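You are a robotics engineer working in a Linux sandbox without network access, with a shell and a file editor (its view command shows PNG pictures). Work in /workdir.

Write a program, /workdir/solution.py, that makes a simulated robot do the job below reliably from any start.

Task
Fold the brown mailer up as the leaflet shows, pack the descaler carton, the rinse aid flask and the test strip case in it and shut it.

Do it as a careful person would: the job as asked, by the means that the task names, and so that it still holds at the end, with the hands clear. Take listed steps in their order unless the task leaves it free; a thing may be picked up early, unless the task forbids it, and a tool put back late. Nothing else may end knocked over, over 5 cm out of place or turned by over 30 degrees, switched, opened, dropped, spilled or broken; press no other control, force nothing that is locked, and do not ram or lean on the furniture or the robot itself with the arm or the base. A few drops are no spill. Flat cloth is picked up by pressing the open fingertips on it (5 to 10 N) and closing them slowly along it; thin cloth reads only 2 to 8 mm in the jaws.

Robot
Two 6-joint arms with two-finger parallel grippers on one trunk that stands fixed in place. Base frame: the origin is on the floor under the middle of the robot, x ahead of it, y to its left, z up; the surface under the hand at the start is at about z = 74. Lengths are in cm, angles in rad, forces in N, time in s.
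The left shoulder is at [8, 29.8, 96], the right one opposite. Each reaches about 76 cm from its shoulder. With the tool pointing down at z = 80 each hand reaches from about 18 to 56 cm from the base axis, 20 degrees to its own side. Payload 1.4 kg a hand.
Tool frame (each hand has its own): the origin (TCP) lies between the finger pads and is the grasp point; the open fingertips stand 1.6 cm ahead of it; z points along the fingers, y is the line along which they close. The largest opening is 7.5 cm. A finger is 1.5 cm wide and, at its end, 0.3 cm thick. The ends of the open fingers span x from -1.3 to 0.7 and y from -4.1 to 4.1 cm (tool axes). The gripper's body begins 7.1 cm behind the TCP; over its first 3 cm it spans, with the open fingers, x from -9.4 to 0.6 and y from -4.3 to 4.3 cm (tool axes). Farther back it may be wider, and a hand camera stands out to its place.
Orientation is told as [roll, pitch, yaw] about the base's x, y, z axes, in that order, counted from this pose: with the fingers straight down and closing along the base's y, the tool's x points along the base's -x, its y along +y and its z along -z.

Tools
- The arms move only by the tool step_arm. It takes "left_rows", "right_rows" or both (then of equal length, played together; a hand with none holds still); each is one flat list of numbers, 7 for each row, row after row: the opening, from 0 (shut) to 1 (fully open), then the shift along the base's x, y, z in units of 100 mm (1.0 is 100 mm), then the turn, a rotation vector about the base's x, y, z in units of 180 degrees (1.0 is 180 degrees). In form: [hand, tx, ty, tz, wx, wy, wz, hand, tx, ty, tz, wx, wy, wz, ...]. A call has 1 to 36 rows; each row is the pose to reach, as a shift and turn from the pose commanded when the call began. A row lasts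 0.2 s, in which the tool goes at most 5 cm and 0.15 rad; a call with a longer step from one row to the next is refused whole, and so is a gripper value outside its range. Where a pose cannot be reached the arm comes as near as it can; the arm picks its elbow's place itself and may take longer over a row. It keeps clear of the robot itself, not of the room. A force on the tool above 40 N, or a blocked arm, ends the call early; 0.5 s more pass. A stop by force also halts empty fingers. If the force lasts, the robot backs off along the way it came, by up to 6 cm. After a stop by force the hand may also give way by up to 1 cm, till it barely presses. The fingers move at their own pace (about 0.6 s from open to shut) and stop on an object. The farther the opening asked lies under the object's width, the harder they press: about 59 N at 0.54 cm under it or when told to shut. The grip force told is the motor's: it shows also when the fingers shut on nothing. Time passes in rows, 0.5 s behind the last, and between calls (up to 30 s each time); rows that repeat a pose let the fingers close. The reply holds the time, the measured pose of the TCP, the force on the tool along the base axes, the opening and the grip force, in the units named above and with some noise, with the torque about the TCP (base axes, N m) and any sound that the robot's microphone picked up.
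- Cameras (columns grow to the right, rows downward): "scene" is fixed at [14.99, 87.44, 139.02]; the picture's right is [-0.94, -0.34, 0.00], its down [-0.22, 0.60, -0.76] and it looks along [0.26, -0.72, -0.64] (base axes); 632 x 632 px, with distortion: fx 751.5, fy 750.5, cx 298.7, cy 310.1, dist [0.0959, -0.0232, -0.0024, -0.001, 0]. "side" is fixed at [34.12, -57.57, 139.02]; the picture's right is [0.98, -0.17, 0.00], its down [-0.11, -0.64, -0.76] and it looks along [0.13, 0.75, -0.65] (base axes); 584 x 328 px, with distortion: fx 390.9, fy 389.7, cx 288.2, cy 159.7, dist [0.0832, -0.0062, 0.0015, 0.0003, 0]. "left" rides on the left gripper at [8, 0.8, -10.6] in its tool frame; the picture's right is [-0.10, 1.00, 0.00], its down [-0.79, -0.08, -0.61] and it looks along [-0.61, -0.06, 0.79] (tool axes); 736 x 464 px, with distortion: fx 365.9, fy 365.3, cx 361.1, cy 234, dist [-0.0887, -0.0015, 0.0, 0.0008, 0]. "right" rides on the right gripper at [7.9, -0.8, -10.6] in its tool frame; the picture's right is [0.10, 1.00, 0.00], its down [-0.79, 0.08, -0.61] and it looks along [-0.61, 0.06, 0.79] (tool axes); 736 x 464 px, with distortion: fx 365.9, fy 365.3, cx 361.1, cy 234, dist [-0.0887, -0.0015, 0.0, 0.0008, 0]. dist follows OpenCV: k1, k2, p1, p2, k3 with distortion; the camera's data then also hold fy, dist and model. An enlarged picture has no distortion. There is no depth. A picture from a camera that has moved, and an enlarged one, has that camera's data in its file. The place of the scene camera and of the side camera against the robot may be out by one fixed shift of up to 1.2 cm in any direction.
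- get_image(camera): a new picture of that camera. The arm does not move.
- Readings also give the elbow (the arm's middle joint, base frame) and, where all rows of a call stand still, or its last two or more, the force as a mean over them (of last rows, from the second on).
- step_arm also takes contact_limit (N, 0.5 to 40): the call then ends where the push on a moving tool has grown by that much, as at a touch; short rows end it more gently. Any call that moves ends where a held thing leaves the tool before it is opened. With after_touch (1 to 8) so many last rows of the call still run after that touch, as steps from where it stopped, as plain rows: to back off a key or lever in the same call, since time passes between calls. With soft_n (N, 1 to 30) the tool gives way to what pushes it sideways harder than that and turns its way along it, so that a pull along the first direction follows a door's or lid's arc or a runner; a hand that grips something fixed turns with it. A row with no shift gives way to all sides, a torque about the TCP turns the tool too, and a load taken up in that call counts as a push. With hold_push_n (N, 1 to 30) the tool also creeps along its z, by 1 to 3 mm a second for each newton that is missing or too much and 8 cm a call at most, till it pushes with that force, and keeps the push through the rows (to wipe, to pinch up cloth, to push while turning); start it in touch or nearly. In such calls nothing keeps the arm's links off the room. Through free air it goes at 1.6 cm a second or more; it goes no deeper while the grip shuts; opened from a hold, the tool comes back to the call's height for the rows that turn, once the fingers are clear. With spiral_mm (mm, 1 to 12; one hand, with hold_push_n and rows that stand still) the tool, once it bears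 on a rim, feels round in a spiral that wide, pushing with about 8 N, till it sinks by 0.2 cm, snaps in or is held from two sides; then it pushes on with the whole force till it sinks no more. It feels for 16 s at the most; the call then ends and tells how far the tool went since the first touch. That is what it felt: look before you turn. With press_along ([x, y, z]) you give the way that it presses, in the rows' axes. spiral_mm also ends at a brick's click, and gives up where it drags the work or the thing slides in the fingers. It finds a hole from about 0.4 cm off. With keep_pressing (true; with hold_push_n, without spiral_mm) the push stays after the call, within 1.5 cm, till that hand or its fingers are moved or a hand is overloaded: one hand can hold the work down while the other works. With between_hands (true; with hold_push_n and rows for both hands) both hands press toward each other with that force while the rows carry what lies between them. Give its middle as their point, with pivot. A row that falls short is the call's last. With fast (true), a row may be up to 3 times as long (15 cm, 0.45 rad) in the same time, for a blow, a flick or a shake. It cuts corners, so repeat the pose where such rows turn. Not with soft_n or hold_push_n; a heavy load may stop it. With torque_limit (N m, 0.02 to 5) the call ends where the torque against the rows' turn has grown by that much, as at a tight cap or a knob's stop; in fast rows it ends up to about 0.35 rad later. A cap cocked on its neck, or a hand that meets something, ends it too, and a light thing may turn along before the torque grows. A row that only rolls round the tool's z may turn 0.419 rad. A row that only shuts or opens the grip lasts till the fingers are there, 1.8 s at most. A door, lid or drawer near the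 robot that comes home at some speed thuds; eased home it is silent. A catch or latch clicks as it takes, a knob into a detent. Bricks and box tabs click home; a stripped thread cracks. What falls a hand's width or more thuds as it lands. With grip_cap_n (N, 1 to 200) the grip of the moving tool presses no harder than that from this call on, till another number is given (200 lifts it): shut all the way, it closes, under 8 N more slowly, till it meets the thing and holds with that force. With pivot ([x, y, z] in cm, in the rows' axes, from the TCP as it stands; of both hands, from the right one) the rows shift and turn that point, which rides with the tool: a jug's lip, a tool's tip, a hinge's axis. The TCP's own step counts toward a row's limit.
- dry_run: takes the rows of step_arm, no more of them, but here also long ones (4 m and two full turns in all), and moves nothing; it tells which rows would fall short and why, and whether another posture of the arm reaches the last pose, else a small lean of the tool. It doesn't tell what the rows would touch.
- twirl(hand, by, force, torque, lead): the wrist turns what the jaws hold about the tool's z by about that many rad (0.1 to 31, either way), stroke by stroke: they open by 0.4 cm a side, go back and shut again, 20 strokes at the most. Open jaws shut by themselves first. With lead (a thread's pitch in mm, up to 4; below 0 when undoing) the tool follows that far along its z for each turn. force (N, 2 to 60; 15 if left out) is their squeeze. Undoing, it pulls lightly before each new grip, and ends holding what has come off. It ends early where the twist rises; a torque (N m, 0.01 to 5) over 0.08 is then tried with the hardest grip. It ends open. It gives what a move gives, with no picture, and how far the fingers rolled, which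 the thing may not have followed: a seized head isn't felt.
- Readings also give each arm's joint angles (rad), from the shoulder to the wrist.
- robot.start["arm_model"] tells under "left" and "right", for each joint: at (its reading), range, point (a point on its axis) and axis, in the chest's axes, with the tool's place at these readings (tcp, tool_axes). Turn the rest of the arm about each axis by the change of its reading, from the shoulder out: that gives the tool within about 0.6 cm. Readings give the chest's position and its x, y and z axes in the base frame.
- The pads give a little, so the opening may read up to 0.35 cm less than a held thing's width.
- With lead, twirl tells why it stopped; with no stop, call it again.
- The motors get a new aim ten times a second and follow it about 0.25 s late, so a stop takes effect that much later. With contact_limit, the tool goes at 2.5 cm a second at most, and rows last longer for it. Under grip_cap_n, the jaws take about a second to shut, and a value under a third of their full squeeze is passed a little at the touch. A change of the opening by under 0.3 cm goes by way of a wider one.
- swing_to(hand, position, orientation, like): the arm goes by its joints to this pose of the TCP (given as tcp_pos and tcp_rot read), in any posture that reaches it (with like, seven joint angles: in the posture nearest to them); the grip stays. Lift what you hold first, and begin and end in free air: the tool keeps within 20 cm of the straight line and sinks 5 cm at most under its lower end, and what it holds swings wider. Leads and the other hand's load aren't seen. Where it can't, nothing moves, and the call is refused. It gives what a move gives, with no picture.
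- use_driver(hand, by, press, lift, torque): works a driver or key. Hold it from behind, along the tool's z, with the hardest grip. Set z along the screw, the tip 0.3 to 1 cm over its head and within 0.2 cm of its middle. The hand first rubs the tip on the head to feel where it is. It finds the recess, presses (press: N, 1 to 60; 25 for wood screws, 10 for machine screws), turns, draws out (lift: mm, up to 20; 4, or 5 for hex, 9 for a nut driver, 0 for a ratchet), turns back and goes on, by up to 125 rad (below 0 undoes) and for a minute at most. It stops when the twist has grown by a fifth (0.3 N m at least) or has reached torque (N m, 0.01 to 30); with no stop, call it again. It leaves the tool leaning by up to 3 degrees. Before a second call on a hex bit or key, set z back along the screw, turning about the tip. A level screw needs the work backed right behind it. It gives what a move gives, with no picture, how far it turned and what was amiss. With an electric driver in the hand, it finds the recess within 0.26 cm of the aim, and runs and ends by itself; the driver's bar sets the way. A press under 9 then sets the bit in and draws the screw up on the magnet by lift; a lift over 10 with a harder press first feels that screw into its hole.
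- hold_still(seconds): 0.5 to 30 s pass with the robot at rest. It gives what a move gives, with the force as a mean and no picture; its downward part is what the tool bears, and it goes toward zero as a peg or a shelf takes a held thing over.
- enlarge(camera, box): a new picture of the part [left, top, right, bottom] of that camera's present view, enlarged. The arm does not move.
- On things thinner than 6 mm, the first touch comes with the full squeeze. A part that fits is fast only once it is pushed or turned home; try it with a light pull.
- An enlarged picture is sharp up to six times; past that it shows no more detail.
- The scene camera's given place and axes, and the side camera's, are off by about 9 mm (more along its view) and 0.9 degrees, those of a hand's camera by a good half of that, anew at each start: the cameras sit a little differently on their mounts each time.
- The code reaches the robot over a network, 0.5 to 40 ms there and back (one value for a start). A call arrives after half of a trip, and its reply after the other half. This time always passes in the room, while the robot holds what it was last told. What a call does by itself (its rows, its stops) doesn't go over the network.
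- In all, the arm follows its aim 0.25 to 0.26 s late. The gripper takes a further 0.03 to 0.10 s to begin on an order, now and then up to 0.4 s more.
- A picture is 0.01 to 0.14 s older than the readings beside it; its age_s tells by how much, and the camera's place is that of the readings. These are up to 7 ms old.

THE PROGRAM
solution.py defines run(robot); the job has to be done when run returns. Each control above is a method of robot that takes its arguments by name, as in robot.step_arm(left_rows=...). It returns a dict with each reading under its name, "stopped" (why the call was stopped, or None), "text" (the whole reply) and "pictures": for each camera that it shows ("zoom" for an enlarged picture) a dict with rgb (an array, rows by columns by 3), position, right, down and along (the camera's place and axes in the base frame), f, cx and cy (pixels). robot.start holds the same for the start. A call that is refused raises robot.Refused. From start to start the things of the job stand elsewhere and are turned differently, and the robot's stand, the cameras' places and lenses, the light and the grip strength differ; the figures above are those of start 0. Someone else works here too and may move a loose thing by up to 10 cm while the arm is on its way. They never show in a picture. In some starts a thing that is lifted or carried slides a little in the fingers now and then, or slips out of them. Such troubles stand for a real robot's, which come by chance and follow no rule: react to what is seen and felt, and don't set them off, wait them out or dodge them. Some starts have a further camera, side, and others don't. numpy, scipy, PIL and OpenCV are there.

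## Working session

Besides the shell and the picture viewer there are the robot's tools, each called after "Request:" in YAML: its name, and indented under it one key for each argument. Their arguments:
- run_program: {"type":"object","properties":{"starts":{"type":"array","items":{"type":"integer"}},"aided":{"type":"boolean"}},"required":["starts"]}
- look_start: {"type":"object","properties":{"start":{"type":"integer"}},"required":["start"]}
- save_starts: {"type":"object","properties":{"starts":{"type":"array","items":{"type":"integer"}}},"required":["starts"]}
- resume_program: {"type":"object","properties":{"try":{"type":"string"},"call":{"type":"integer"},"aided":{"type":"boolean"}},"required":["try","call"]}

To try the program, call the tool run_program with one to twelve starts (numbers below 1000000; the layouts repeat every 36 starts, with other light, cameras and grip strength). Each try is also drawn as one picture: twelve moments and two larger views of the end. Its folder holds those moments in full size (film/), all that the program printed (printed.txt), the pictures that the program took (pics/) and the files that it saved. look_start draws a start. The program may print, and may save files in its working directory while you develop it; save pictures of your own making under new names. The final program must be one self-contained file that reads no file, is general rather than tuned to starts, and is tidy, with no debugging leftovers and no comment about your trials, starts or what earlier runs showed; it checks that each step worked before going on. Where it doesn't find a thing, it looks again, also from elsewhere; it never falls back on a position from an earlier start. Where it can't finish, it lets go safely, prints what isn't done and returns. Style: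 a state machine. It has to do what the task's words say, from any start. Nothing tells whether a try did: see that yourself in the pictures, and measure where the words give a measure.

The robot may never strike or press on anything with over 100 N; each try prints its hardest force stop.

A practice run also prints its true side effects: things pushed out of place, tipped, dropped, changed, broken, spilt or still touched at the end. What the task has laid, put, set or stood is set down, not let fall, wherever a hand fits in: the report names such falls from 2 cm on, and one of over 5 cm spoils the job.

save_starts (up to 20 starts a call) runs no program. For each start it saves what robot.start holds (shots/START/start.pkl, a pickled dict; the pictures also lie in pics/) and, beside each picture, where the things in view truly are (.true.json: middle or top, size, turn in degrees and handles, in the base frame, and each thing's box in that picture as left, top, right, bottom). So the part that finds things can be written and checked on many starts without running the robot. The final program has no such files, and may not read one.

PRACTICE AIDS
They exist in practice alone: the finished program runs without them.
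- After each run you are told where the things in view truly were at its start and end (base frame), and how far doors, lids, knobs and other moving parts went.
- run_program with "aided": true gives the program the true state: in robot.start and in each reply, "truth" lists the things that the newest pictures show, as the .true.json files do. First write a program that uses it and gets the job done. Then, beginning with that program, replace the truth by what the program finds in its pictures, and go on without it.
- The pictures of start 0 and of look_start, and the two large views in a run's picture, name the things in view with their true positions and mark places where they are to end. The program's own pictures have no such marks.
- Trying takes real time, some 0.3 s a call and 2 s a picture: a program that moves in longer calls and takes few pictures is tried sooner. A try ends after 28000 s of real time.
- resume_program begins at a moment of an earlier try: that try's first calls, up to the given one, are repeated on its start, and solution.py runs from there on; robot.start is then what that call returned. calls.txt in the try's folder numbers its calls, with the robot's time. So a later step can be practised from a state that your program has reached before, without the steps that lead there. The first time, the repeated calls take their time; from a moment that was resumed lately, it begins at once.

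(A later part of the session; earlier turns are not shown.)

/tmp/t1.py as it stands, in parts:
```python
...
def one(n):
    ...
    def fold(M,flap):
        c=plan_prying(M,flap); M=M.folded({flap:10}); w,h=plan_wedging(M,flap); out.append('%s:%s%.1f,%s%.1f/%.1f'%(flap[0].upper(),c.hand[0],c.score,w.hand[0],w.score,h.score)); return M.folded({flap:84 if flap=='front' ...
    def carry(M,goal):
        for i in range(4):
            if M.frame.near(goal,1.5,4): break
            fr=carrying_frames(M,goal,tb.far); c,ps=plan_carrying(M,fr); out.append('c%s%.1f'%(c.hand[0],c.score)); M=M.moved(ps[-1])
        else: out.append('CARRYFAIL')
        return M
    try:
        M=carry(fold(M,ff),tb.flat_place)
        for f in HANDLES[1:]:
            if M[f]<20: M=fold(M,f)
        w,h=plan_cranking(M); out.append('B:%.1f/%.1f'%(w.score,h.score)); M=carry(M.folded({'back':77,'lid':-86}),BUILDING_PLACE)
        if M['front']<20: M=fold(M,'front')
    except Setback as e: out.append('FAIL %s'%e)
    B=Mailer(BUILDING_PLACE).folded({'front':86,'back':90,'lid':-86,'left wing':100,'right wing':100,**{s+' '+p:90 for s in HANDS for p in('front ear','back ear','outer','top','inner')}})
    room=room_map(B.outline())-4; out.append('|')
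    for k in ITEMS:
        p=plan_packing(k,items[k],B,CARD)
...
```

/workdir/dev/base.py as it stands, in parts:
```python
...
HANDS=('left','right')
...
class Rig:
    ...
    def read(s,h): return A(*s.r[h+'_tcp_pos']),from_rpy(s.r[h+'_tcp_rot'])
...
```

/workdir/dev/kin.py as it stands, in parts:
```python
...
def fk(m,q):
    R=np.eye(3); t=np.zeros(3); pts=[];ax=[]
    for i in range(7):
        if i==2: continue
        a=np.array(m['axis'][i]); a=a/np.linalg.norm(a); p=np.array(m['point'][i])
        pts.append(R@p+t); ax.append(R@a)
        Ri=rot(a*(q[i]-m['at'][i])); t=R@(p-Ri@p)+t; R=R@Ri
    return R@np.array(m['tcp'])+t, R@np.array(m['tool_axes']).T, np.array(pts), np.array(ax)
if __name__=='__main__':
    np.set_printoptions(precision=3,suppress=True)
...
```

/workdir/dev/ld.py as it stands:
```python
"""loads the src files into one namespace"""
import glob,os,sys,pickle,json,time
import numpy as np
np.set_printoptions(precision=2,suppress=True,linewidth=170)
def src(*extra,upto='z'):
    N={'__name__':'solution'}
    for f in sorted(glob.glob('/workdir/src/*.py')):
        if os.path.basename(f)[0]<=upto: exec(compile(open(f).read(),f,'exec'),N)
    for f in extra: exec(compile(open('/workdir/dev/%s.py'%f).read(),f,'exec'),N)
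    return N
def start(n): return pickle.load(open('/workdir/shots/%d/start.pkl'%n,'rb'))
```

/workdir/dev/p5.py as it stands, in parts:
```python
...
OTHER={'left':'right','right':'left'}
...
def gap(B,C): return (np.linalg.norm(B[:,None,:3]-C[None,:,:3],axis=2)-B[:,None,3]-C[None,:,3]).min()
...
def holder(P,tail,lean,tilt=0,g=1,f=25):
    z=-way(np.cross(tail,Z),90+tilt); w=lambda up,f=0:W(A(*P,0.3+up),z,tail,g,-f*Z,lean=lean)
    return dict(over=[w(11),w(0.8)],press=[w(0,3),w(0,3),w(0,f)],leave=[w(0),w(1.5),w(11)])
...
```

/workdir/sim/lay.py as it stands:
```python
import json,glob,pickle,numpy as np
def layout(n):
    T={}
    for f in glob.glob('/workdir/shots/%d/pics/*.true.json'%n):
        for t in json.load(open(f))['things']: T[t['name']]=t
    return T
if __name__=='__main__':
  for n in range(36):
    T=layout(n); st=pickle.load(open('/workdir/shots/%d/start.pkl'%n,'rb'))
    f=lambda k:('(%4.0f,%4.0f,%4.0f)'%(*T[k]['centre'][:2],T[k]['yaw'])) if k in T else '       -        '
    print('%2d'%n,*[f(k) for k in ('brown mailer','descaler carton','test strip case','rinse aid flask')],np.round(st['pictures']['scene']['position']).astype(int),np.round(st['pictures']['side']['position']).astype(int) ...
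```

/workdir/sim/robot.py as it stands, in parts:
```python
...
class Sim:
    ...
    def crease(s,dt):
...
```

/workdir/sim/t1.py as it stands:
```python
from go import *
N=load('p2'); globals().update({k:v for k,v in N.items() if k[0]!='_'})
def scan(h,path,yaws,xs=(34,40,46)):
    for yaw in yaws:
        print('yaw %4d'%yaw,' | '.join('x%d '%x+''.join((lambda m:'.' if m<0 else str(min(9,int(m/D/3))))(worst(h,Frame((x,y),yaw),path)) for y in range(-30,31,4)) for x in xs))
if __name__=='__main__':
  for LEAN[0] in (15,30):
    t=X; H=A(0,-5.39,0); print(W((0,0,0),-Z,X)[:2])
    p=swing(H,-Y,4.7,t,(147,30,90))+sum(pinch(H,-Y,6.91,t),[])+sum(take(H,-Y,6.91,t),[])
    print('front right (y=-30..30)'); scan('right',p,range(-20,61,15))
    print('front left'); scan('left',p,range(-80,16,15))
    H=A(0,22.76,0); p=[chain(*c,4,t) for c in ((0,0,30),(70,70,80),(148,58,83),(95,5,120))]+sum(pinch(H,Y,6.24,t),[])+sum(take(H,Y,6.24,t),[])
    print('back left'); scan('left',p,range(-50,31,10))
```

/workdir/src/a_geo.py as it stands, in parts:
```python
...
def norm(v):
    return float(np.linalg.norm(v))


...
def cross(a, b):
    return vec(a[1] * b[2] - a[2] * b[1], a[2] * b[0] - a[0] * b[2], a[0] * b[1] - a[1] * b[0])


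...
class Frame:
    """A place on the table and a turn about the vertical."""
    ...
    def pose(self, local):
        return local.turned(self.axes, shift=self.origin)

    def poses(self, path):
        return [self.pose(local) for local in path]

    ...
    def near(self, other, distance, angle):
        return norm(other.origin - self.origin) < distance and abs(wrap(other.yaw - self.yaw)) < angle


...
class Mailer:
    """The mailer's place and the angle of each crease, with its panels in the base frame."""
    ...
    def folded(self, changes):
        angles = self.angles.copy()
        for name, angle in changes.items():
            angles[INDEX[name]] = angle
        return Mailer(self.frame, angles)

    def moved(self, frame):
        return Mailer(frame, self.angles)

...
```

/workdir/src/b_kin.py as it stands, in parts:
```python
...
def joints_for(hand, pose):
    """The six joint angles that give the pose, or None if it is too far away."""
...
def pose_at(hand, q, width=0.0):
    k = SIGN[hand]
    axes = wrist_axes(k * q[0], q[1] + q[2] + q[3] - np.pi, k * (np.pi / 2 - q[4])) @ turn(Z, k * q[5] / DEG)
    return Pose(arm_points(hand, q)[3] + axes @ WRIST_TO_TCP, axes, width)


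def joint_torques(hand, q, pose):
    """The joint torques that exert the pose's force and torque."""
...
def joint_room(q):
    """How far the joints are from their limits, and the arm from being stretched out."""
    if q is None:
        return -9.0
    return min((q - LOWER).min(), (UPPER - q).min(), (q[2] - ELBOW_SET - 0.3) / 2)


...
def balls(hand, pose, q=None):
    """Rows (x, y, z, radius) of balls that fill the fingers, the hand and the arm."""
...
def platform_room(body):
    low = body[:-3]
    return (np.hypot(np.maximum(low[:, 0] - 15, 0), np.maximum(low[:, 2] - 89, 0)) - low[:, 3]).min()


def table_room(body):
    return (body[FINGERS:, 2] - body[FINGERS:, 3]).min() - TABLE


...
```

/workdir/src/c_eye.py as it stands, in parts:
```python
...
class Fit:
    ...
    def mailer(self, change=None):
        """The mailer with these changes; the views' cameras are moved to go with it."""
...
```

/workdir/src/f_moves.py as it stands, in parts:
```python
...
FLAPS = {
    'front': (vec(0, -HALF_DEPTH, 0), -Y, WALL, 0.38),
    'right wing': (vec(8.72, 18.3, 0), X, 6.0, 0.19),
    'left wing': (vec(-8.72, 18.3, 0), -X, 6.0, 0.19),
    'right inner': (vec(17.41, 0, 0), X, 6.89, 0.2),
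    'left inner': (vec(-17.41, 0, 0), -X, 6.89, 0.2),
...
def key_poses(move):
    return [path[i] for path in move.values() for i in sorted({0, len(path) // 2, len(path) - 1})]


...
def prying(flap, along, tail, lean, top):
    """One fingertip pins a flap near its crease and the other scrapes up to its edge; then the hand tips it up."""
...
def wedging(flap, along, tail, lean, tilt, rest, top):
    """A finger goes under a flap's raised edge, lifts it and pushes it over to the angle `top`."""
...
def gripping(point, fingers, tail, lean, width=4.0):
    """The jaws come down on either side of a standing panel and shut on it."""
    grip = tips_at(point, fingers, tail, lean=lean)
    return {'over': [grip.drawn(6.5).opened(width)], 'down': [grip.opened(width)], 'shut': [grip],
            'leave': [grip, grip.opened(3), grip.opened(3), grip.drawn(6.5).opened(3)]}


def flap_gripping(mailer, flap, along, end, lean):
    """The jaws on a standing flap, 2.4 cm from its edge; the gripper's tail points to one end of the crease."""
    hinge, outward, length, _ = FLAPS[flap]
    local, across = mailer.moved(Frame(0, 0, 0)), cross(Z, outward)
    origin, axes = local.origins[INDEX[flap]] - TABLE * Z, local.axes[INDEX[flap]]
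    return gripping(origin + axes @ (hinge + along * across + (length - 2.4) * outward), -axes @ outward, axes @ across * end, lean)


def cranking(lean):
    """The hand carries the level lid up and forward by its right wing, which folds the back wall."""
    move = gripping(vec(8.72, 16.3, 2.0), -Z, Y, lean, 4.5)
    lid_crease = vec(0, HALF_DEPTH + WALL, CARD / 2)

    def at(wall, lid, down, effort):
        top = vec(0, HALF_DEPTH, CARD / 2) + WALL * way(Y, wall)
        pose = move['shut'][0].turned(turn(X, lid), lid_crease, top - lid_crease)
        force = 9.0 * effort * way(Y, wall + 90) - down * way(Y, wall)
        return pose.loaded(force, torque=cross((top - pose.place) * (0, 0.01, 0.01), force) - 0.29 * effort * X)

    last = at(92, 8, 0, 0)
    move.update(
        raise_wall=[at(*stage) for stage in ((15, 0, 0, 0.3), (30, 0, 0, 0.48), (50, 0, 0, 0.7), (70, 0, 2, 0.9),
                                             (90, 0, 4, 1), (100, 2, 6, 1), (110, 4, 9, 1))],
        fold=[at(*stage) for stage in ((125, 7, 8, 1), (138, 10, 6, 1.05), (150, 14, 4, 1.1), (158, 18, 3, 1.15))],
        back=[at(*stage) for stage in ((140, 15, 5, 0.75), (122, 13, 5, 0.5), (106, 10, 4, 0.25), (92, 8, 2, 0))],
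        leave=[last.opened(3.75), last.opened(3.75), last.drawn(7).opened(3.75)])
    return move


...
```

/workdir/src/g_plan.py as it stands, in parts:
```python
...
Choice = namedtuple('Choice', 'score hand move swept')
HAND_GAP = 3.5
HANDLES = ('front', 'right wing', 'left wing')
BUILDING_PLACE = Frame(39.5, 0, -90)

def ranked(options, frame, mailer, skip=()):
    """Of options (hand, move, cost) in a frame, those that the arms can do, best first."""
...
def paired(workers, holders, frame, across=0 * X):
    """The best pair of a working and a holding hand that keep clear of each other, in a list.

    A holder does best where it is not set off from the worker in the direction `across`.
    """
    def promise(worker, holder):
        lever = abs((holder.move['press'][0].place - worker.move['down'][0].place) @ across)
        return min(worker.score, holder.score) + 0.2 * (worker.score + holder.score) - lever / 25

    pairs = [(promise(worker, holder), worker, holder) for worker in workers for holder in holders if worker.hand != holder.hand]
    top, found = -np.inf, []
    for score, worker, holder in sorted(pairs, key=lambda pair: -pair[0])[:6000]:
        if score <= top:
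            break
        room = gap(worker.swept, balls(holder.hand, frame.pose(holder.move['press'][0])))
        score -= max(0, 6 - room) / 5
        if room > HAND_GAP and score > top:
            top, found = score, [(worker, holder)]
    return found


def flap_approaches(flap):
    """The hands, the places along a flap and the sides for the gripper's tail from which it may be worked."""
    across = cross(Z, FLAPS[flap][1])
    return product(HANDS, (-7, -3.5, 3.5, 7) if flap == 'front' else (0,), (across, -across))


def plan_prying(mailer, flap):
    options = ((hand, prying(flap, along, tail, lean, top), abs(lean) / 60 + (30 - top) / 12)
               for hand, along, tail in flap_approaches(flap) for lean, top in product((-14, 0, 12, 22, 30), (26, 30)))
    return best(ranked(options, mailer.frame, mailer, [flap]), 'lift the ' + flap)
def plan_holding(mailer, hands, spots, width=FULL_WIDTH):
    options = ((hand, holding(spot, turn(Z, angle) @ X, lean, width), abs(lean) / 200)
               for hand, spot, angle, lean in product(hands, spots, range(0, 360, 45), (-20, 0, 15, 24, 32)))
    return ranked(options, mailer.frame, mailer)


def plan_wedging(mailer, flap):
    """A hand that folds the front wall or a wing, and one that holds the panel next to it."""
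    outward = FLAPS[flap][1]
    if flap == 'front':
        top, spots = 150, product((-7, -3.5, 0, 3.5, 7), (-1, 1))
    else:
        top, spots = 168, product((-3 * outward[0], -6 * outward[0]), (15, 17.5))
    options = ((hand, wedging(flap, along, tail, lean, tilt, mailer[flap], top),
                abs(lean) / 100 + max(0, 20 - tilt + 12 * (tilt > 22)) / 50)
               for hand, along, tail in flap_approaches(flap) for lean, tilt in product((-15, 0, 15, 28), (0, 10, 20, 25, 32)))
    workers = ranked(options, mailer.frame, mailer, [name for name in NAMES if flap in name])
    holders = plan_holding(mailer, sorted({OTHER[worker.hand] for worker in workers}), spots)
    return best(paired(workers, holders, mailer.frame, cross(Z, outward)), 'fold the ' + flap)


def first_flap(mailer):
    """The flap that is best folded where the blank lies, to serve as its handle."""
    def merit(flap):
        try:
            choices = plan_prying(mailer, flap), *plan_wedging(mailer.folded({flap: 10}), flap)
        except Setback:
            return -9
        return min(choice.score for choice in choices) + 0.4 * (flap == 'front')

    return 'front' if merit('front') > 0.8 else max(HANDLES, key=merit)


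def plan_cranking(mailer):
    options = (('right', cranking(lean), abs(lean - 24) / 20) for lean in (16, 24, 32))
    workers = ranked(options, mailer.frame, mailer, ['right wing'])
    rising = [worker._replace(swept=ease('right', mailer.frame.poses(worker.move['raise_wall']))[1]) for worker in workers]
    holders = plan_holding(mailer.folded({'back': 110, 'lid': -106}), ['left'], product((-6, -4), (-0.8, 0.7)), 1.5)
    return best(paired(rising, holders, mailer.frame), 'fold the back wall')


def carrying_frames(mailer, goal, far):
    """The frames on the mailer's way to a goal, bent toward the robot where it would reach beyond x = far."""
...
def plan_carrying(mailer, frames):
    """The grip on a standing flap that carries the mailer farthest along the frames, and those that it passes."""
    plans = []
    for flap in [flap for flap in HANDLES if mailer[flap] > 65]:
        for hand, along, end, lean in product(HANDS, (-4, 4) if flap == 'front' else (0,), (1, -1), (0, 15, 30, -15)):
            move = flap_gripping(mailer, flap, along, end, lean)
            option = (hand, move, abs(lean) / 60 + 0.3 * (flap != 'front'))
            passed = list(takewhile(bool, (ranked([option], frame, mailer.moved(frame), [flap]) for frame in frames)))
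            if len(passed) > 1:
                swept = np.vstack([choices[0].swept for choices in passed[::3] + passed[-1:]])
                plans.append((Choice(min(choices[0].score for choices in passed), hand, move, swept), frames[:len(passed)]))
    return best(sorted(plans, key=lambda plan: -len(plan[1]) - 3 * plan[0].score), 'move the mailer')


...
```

```bash
cd /workdir; python3 - <<'E'
p='/workdir/src/g_plan.py'; s=open(p).read()
a=s.index('    def promise(worker'); b=s.index('def flap_approaches')
s=s[:a]+'''    top, found = -np.inf, []
    for hand in HANDS:
        others = [holder for holder in holders if holder.hand != hand]
        bodies = np.array([balls(other.hand, frame.pose(other.move['press'][0])) for other in others]).reshape(-1, 4)
        merits = vec(*(other.score for other in others))
        places = vec(*(other.move['press'][0].place @ across for other in others))
        for worker in (worker for worker in workers if worker.hand == hand and others):
            scores = np.minimum(worker.score, merits) + 0.2 * (worker.score + merits)
            if scores.max() <= top:
                break
            apart = (cdist(bodies[:, :3], worker.swept[:, :3]) - worker.swept[:, 3]).min(1) - bodies[:, 3]
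            room = apart.reshape(len(others), -1).min(1)
            scores -= np.abs(places - worker.move['down'][0].place @ across) / 25 + np.maximum(0, 6 - room) / 5
            scores[room < HAND_GAP] = -np.inf
            if scores.max() > top:
                top, found = scores.max(), [(worker, others[scores.argmax()])]
    return found


'''+s[b:]
s=s.replace("""    return 'front' if merit('front') > 0.8 else max(HANDLES, key=merit)
""","""    if mailer['front'] > LIFTED or merit('front') > 0.65:
        return 'front'
    return next((flap for flap in HANDLES if mailer[flap] > LIFTED), None) or max(HANDLES, key=merit)
""")
s=s.replace("HAND_GAP = 3.5\n","HAND_GAP = 3.5\nLIFTED = 5.5\n")
s=s.replace("abs(lean - 24) / 20) for lean in (16, 24, 32))","abs(lean - 24) / 80) for lean in (0, 8, 16, 24, 32))")
s=s.replace("workers = ranked(options, mailer.frame, mailer, ['right wing'])","workers = ranked(options, mailer.frame, mailer, ['right wing', 'lid'])")
s=s.replace("""        for hand, along, end, lean in product(HANDS, (-4, 4) if flap == 'front' else (0,), (1, -1), (0, 15, 30, -15)):
            move = flap_gripping(mailer, flap, along, end, lean)
""","""        ways = product((-4, 4), [mailer[flap]]) if flap == 'front' else product([0], (mailer[flap], 90))
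        for hand, (along, angle), end, lean in product(HANDS, ways, (1, -1), (0, 15, 30, -15)):
            move = flap_gripping(mailer, flap, along, angle, end, lean)
""").replace("frame, mailer.moved(frame), [flap]) for frame","frame, mailer.moved(frame), [flap, 'lid']) for frame")
open(p,'w').write(s)
p='/workdir/src/f_moves.py'; s=open(p).read()
a=s.index('def flap_gripping'); b=s.index('def cranking')
s=s[:a]+'''def flap_gripping(mailer, flap, along, angle, end, lean):
    """The jaws near the edge of a standing flap, as if it stood at this angle; the tail points to one end of its crease."""
    hinge, outward, length, _ = FLAPS[flap]
    local, i, across = mailer.moved(Frame(0, 0, 0)), INDEX[flap], cross(Z, outward)
    point = local.origins[i] + local.axes[i] @ (hinge + along * across + (length - 2.4) * outward) - TABLE * Z
    axes = local.folded({flap: angle}).axes[i]
    return gripping(point, -axes @ outward, axes @ across * end, lean)


'''+s[b:]
open(p,'w').write(s)
s=open('/tmp/t1.py').read()
s=s.replace("""        M=carry(fold(M,ff),tb.flat_place)
""","""        for i in range(7):
            if M.frame.near(tb.flat_place,1.5,4): break
            f=first_flap(M)
            if M[f]<20: M=fold(M,f); continue
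            fr=carrying_frames(M,tb.flat_place,tb.far); c,ps=plan_carrying(M,fr); out.append('c%s%.1f'%(c.hand[0],c.score)); M=M.moved(ps[-1])
        else: out.append('CARRYFAIL')
""")
open('/tmp/t1.py','w').write(s)
E
(sim/run /tmp/t1.py $(seq 0 17) > /tmp/o1 2>&1 &); sim/run /tmp/t1.py $(seq 18 35) > /tmp/o2 2>&1; sleep 25; cat /tmp/o1 /tmp/o2
```

```text
 0 xf33 t>r d>l F:l1.0,l0.7/0.8 cl0.3 cl1.0 R:r0.5,r0.8/0.8 L:l0.5,l0.8/0.6 B:0.5/0.5 cl1.0 | r0.9 l0.8 l1.0 4s
 1 xf32 d>r L:l0.6,l1.0/0.9 cl0.4 R:r0.5,r0.8/0.7 B:0.3/0.5 cr0.0 F:l0.9,l0.7/0.9 | r1.0 r1.0 l1.0 6s
 2 xf37 t>l d>r r>l F:l1.0,r0.7/0.9 cl1.0 R:r0.1,r0.8/0.8 L:l0.1,l0.8/0.7 B:1.0/0.8 cl1.0 | l0.8 r1.0 l1.0 6s
 3 xf32 t>r d>r r>r F:l1.0,r1.0/1.0 cl1.0 R:r0.5,r0.8/0.8 L:l0.5,l0.8/0.6 B:0.6/0.5 cl1.0 | r0.9 r1.0 r1.0 9s
 4 xf38 r>l F:r1.0,l0.7/1.0 cl1.0 R:r-0.2,r0.7/0.8 L:l-0.2,l0.7/0.7 B:1.0/0.8 | r0.9 d>r r0.5 l1.0 8s
 5 xf38 F:r1.0,l0.7/1.0 cr1.0 R:r-0.2,r0.7/0.8 L:l-0.2,l0.7/0.7 B:1.0/0.8 | drag test r1.0 r1.0 r>l l0.7 7s
 6 xf32 t>l d>l F:l1.0,l0.8/0.8 cl0.2 R:r0.5,r0.9/0.8 L:l0.5,l0.8/0.7 B:0.3/0.5 cl1.0 | l0.7 l0.9 l1.0 4s
 7 xf37 t>r d>r F:l1.0,r0.5/0.7 cl1.0 R:r0.1,r0.8/0.7 L:l0.1,l0.8/0.7 B:1.0/0.8 cl1.0 | r0.9 r1.0 l1.0 9s
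 8 xf32 t>r r>l F:r1.0,r0.8/1.0 cr1.0 R:r0.5,r0.8/0.8 L:l0.5,l0.8/0.6 B:0.6/0.5 cl1.0 | r1.0 d>r r0.7 l1.0 9s
 9 xf38 t>r d>r r>l F:r0.6,l0.6/0.9 cl1.0 R:r-0.2,r0.7/0.8 L:l-0.2,l0.7/0.7 B:1.0/0.8 | r0.8 r1.0 l1.0 9s
10 xf32 t>r d>r r>l L:l0.8,l1.0/0.8 cl0.4 R:r0.5,r0.8/0.7 B:0.3/0.5 cr0.0 F:l0.9,l0.7/0.9 | r1.0 r1.0 l1.0 6s
11 xf38 t>r d>r r>l F:l0.7,l0.3/0.8 cl-0.1 cl1.0 R:r-0.0,r0.8/0.8 L:l-0.0,l0.8/0.7 B:1.0/0.8 cl1.0 | r0.8 r1.0 l1.0 4s
12 xf38 d>r r>l F:r0.8,l0.7/1.0 cl1.0 R:r-0.2,r0.7/0.8 L:l-0.2,l0.7/0.7 B:1.0/0.8 | r1.0 r1.0 l1.0 10s
13 xf32 t>r d>r r>l R:r0.6,r1.0/0.8 cr0.4 L:l0.5,l0.8/0.6 B:0.6/0.5 cr0.0 F:l0.9,l0.7/0.9 | r0.9 r1.0 l0.9 14s
14 xf38 r>l R:l0.8,l0.8/0.8 cl-0.1 F:r0.8,r1.0/0.7 cl0.5 L:l-0.2,l0.7/0.7 B:1.0/0.8 | t>r r0.3 r1.0 l0.9 11s
15 xf38 t>r d>r F:l1.0,r0.8/1.0 cl1.0 R:r-0.2,r0.7/0.8 L:l-0.2,l0.7/0.7 B:1.0/0.8 | r1.0 r1.0 l1.0 10s
16 xf34 t>r d>r F:l0.8,r0.3/0.9 cl1.0 R:r0.5,r0.8/0.8 L:l0.5,l0.8/0.4 B:0.9/0.8 cl1.0 | r0.8 r0.9 l1.0 8s
17 xf38 t>r d>r r>l R:l1.0,l0.8/0.8 cl-0.4 F:l1.0,r0.8/1.0 cl1.0 L:l-0.2,l0.7/0.7 B:1.0/0.8 | r0.9 r1.0 l1.0 14s
18 xf38 r>l F:r1.0,l0.7/1.0 cl1.0 R:r-0.2,r0.7/0.8 L:l-0.2,l0.7/0.7 B:1.0/0.8 | t>r r0.5 d>r r0.5 l1.0 9s
19 xf38 t>r F:l0.6,r0.7/0.9 cr1.0 R:r-0.2,r0.7/0.8 L:l-0.2,l0.7/0.7 B:1.0/0.8 | r1.0 r1.0 l0.2 9s
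20 xf38 F:l0.8,r0.7/1.0 cl1.0 R:r-0.2,r0.7/0.8 L:l-0.2,l0.7/0.7 B:1.0/0.8 | drag test r1.0 r1.0 l0.1 10s
21 xf38 t>r F:l1.0,r0.7/1.0 cl1.0 R:r-0.0,r0.8/0.8 L:l-0.0,l0.8/0.7 B:1.0/0.8 cl1.0 | r1.0 r0.5 l0.9 10s
22 xf32 t>r r>l R:r0.6,r1.0/0.8 cr0.4 L:l0.5,l0.8/0.6 B:0.6/0.5 cr0.0 F:l0.9,l0.7/0.9 | r1.0 r1.0 l0.9 13s
23 xf38 t>r d>r r>l F:r0.8,l0.8/1.0 cl1.0 R:r-0.2,r0.7/0.8 L:l-0.2,l0.7/0.7 B:1.0/0.8 | r1.0 r1.0 l1.0 9s
24 xf33 r>l F:r1.0,r1.0/1.0 cr0.4 cl1.0 R:r0.5,r0.8/0.8 L:l0.5,l0.8/0.6 B:0.5/0.7 cl1.0 | r1.0 d>r r1.0 l1.0 7s
25 xf33 t>r d>r L:l0.5,l0.8/0.8 cl0.3 R:r0.5,r0.8/0.6 B:0.5/0.7 cr0.0 F:l0.9,l0.7/0.9 | r0.9 r1.0 l1.0 15s
26 xf35 d>r F:l0.6,r0.3/0.9 cl1.0 R:r0.5,r0.8/0.8 L:l0.5,l0.8/0.7 B:0.9/0.8 cl1.0 | r0.8 r1.0 l1.0 8s
27 xf38 t>r d>l F:l1.0,r0.7/1.0 cl1.0 R:r-0.2,r0.7/0.8 L:l-0.2,l0.7/0.7 B:1.0/0.8 | r0.8 l1.0 l1.0 9s
28 xf38 t>r F:l1.0,r0.5/1.0 cl1.0 R:r-0.1,r0.8/0.8 L:l-0.1,l0.8/0.7 B:1.0/0.8 cl1.0 | r0.9 l1.0 l0.6 9s
29 xf38 t>r d>l FAIL no hand can fold the front | r0.9 l0.6 l1.0 6s
30 xf32 t>r d>l L:l0.8,l1.0/0.8 cl0.4 R:r0.5,r0.8/0.7 B:0.3/0.5 cr0.0 F:l0.9,l0.7/0.9 | r1.0 l1.0 l1.0 7s
31 xf34 d>r r>l F:r1.0,l1.0/1.0 cl0.9 R:r0.5,r0.8/0.8 L:l0.5,l0.8/0.5 B:0.7/0.8 cl1.0 | r1.0 r1.0 l0.7 10s
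32 xf34 t>r d>l L:l0.8,l0.8/0.8 cl0.3 R:r0.5,r0.8/0.6 B:0.6/0.7 cr0.0 F:l0.9,l0.7/0.9 | r0.9 l1.0 l1.0 6s
33 xf32 d>r r>l F:r0.8,l1.0/1.0 cl0.9 R:r0.5,r0.9/0.8 L:l0.5,l0.8/0.7 B:0.3/0.5 cl1.0 | r1.0 r0.9 l0.9 8s
34 xf38 t>r d>r F:r0.6,l0.6/0.9 cl1.0 R:r-0.2,r0.7/0.8 L:l-0.2,l0.7/0.7 B:1.0/0.8 | r0.9 r1.0 l1.0 8s
35 xf32 t>r d>l L:l0.8,l1.0/0.8 cl0.4 R:r0.5,r0.8/0.7 B:0.3/0.5 cr0.0 F:l0.9,l0.7/0.9 | r0.9 l0.9 l1.0 6s
```

```bash
cd /workdir; cat > /tmp/t2.py <<'E'
exec(open('/tmp/t2h.py').read())
for dx,dy,da in ((0,0,0),):
  T=layout(29); F=Frame(*T['brown mailer']['centre'][:2],T['brown mailer']['yaw'])
  for flap in HANDLES[1:]:
    R=[]
    for hand,along,tail in flap_approaches(flap):
        for lean,top in product((-25,-14,0,12,22,30),(26,)):
            w,jj=why(hand,F.poses(key_poses(prying(flap,along,tail,lean,top)))); R.append((min((w[0]-.03)/.25,(w[1]-.8)/3,(w[2]-.8)/3,(w[3]-.5)/2),hand,along,tail,lean,w,jj))
    R.sort(key=lambda r:-r[0]); print(flap)
    for r in R[:3]: print('  pry %.2f'%r[0],*r[1:])
    R=[]
    for hand,along,tail in flap_approaches(flap):
        for lean,t in product((-25,-15,0,15,28,36),(-10,0,10,20,25,32)):
            w,jj=why(hand,F.poses(key_poses(wedging(flap,along,tail,lean,t,10,168)))); R.append((min((w[0]-.03)/.25,(w[1]-.8)/3,(w[2]-.8)/3,(w[3]-.5)/2),hand,along,tail,lean,t,w,jj))
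    R.sort(key=lambda r:-r[0])
    for r in R[:4]: print('  wedge %.2f'%r[0],*r[1:])
E
cat > /tmp/t2h.py <<'E'
from ld import *
from lay import layout
N=src(upto='g'); globals().update(N)
def why(hand,path):
    w=[9,9,9,9]; jj=None
    for i,pose in enumerate(path):
        q=joints_for(hand,pose); r=joint_room(q)
        if r<w[0]: w[0]=r; jj=(i,None if q is None else int(np.minimum(q-LOWER,UPPER-q).argmin()))
        if q is None: continue
        b=balls(hand,pose,q); w[1]=min(w[1],platform_room(b)); w[2]=min(w[2],table_room(b))
        if norm(pose.force)>5:
            o=np.clip(q+joint_torques(hand,q,pose)/STIFFNESS,LOWER,UPPER); w[3]=min(w[3],platform_room(balls(hand,pose_at(hand,o,pose.width),o)))
    return np.array(w),jj
E
sim/run /tmp/t2.py
```

```text
right wing
  pry 1.64 right 0 [-0. -1. -0.] 12 [0.44 7.09 7.23 3.89] (7, 3)
  pry 1.06 left 0 [0. 1. 0.] 30 [0.51 6.78 5.47 2.62] (7, 3)
  pry 1.00 left 0 [0. 1. 0.] 22 [0.47 6.33 7.03 2.5 ] (7, 3)
  wedge 1.94 right 0 [-0. -1. -0.] 15 0 [0.52 6.93 8.14 9.  ] (6, 3)
  wedge 1.81 left 0 [0. 1. 0.] 28 0 [0.58 6.78 6.23 9.  ] (6, 5)
  wedge 1.81 right 0 [-0. -1. -0.] 28 0 [0.67 6.45 6.23 9.  ] (6, 2)
  wedge 1.74 left 0 [0. 1. 0.] 15 0 [0.52 6.03 8.14 9.  ] (6, 3)
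left wing
  pry 1.30 right 0 [ 0. -1.  0.] 30 [0.35 9.   5.47 9.  ] (0, 3)
  pry 0.82 right 0 [ 0. -1.  0.] 22 [0.23 9.   7.03 9.  ] (0, 3)
  pry -0.23 right 0 [ 0. -1.  0.] 12 [-0.03  9.    7.23  9.  ] (0, 3)
  wedge 1.56 right 0 [ 0. -1.  0.] 28 -10 [0.46 9.   5.47 9.  ] (0, 3)
  wedge 1.26 right 0 [ 0. -1.  0.] 28 0 [0.34 9.   6.23 9.  ] (0, 3)
  wedge 1.18 right 0 [ 0. -1.  0.] 36 0 [0.44 9.   4.34 9.  ] (0, 3)
  wedge 1.16 right 0 [ 0. -1.  0.] 36 10 [0.32 9.   4.86 9.  ] (0, 3)
```

```bash
cd /workdir; sed -i 's/product((-3 \* outward\[0\], -6 \* outward\[0\]), (15, 17.5))/product((-3 * outward[0], -6 * outward[0]), (15, 17.5, 20))/' src/g_plan.py; cat > /tmp/t2.py <<'E'
exec(open('/tmp/t2h.py').read())
T=layout(29); F=Frame(*T['brown mailer']['centre'][:2],T['brown mailer']['yaw'])
for flap in HANDLES[1:]:
    M=Mailer(F).folded({flap:10}); o=FLAPS[flap][1][0]
    W=ranked(((hand,wedging(flap,along,tail,lean,tilt,10,168),0) for hand,along,tail in flap_approaches(flap) for lean,tilt in product((-15,0,15,28),(0,10,20,25,32))),F,M,NAMES)
    for sp in product((0,-3*o,-6*o,-8*o),(11,14,17.5,21,24)):
        H={h:plan_holding(M,[h],[sp]) for h in HANDS}
        G=[(max(gap(w.swept,balls(h.hand,F.pose(h.move['press'][0]))) for h in H[OTHER[w.hand]]) if H[OTHER[w.hand]] else -9,w.score,w.hand=='left') for w in W]
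        print(flap,sp,len(W),[len(v) for v in H.values()],np.array(sorted(G)[-1:]).ravel())
E
sim/run /tmp/t2.py | awk '$NF!="" ' | cut -c1-90 | awk 'NR%1==0' | grep -v "\[-" | head -30
```

```text
right wing (0, 11) 26 [24, 14] [0.51 1.   0.  ]
right wing (0, 21) 26 [22, 24] [0.23 0.45 1.  ]
right wing (0, 24) 26 [20, 24] [1.69 0.45 1.  ]
right wing (np.float64(-3.0), 11) 26 [23, 9] [3.45 1.   0.  ]
right wing (np.float64(-3.0), 14) 26 [22, 16] [2.55 1.   0.  ]
right wing (np.float64(-3.0), 17.5) 26 [20, 19] [1.17 0.72 1.  ]
right wing (np.float64(-3.0), 21) 26 [19, 23] [2.22 0.45 1.  ]
right wing (np.float64(-3.0), 24) 26 [16, 23] [3.65 0.45 1.  ]
right wing (np.float64(-6.0), 11) 26 [17, 6] [6.12 1.   0.  ]
right wing (np.float64(-6.0), 14) 26 [18, 11] [3.92 1.   0.  ]
right wing (np.float64(-6.0), 17.5) 26 [16, 18] [3.43 0.72 1.  ]
right wing (np.float64(-6.0), 21) 26 [14, 22] [4.01 0.45 1.  ]
right wing (np.float64(-6.0), 24) 26 [9, 22] [5.94 0.45 1.  ]
right wing (np.float64(-8.0), 11) 26 [15, 6] [7.33 1.   0.  ]
right wing (np.float64(-8.0), 14) 26 [15, 6] [5.06 1.   0.  ]
right wing (np.float64(-8.0), 17.5) 26 [12, 15] [5.25 0.72 1.  ]
right wing (np.float64(-8.0), 21) 26 [8, 20] [5.69 0.45 1.  ]
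right wing (np.float64(-8.0), 24) 26 [5, 22] [6.9  0.45 1.  ]
left wing (np.float64(3.0), 11) 3 [25, 16] [1.69 0.64 0.  ]
left wing (np.float64(3.0), 14) 3 [24, 20] [0.64 0.64 0.  ]
left wing (np.float64(6.0), 11) 3 [24, 17] [4.18 0.64 0.  ]
left wing (np.float64(6.0), 14) 3 [24, 23] [3.44 0.64 0.  ]
left wing (np.float64(6.0), 17.5) 3 [24, 22] [1.37 0.64 0.  ]
left wing (np.float64(6.0), 21) 3 [22, 22] [1.45 0.34 0.  ]
left wing (np.float64(6.0), 24) 3 [20, 19] [1.19 0.64 0.  ]
left wing (np.float64(8.0), 11) 3 [25, 17] [6.03 0.64 0.  ]
left wing (np.float64(8.0), 14) 3 [23, 21] [4.61 0.64 0.  ]
left wing (np.float64(8.0), 17.5) 3 [21, 21] [3.31 0.64 0.  ]
left wing (np.float64(8.0), 21) 3 [20, 19] [2.49 0.64 0.  ]
left wing (np.float64(8.0), 24) 3 [18, 21] [2.73 0.64 0.  ]
```

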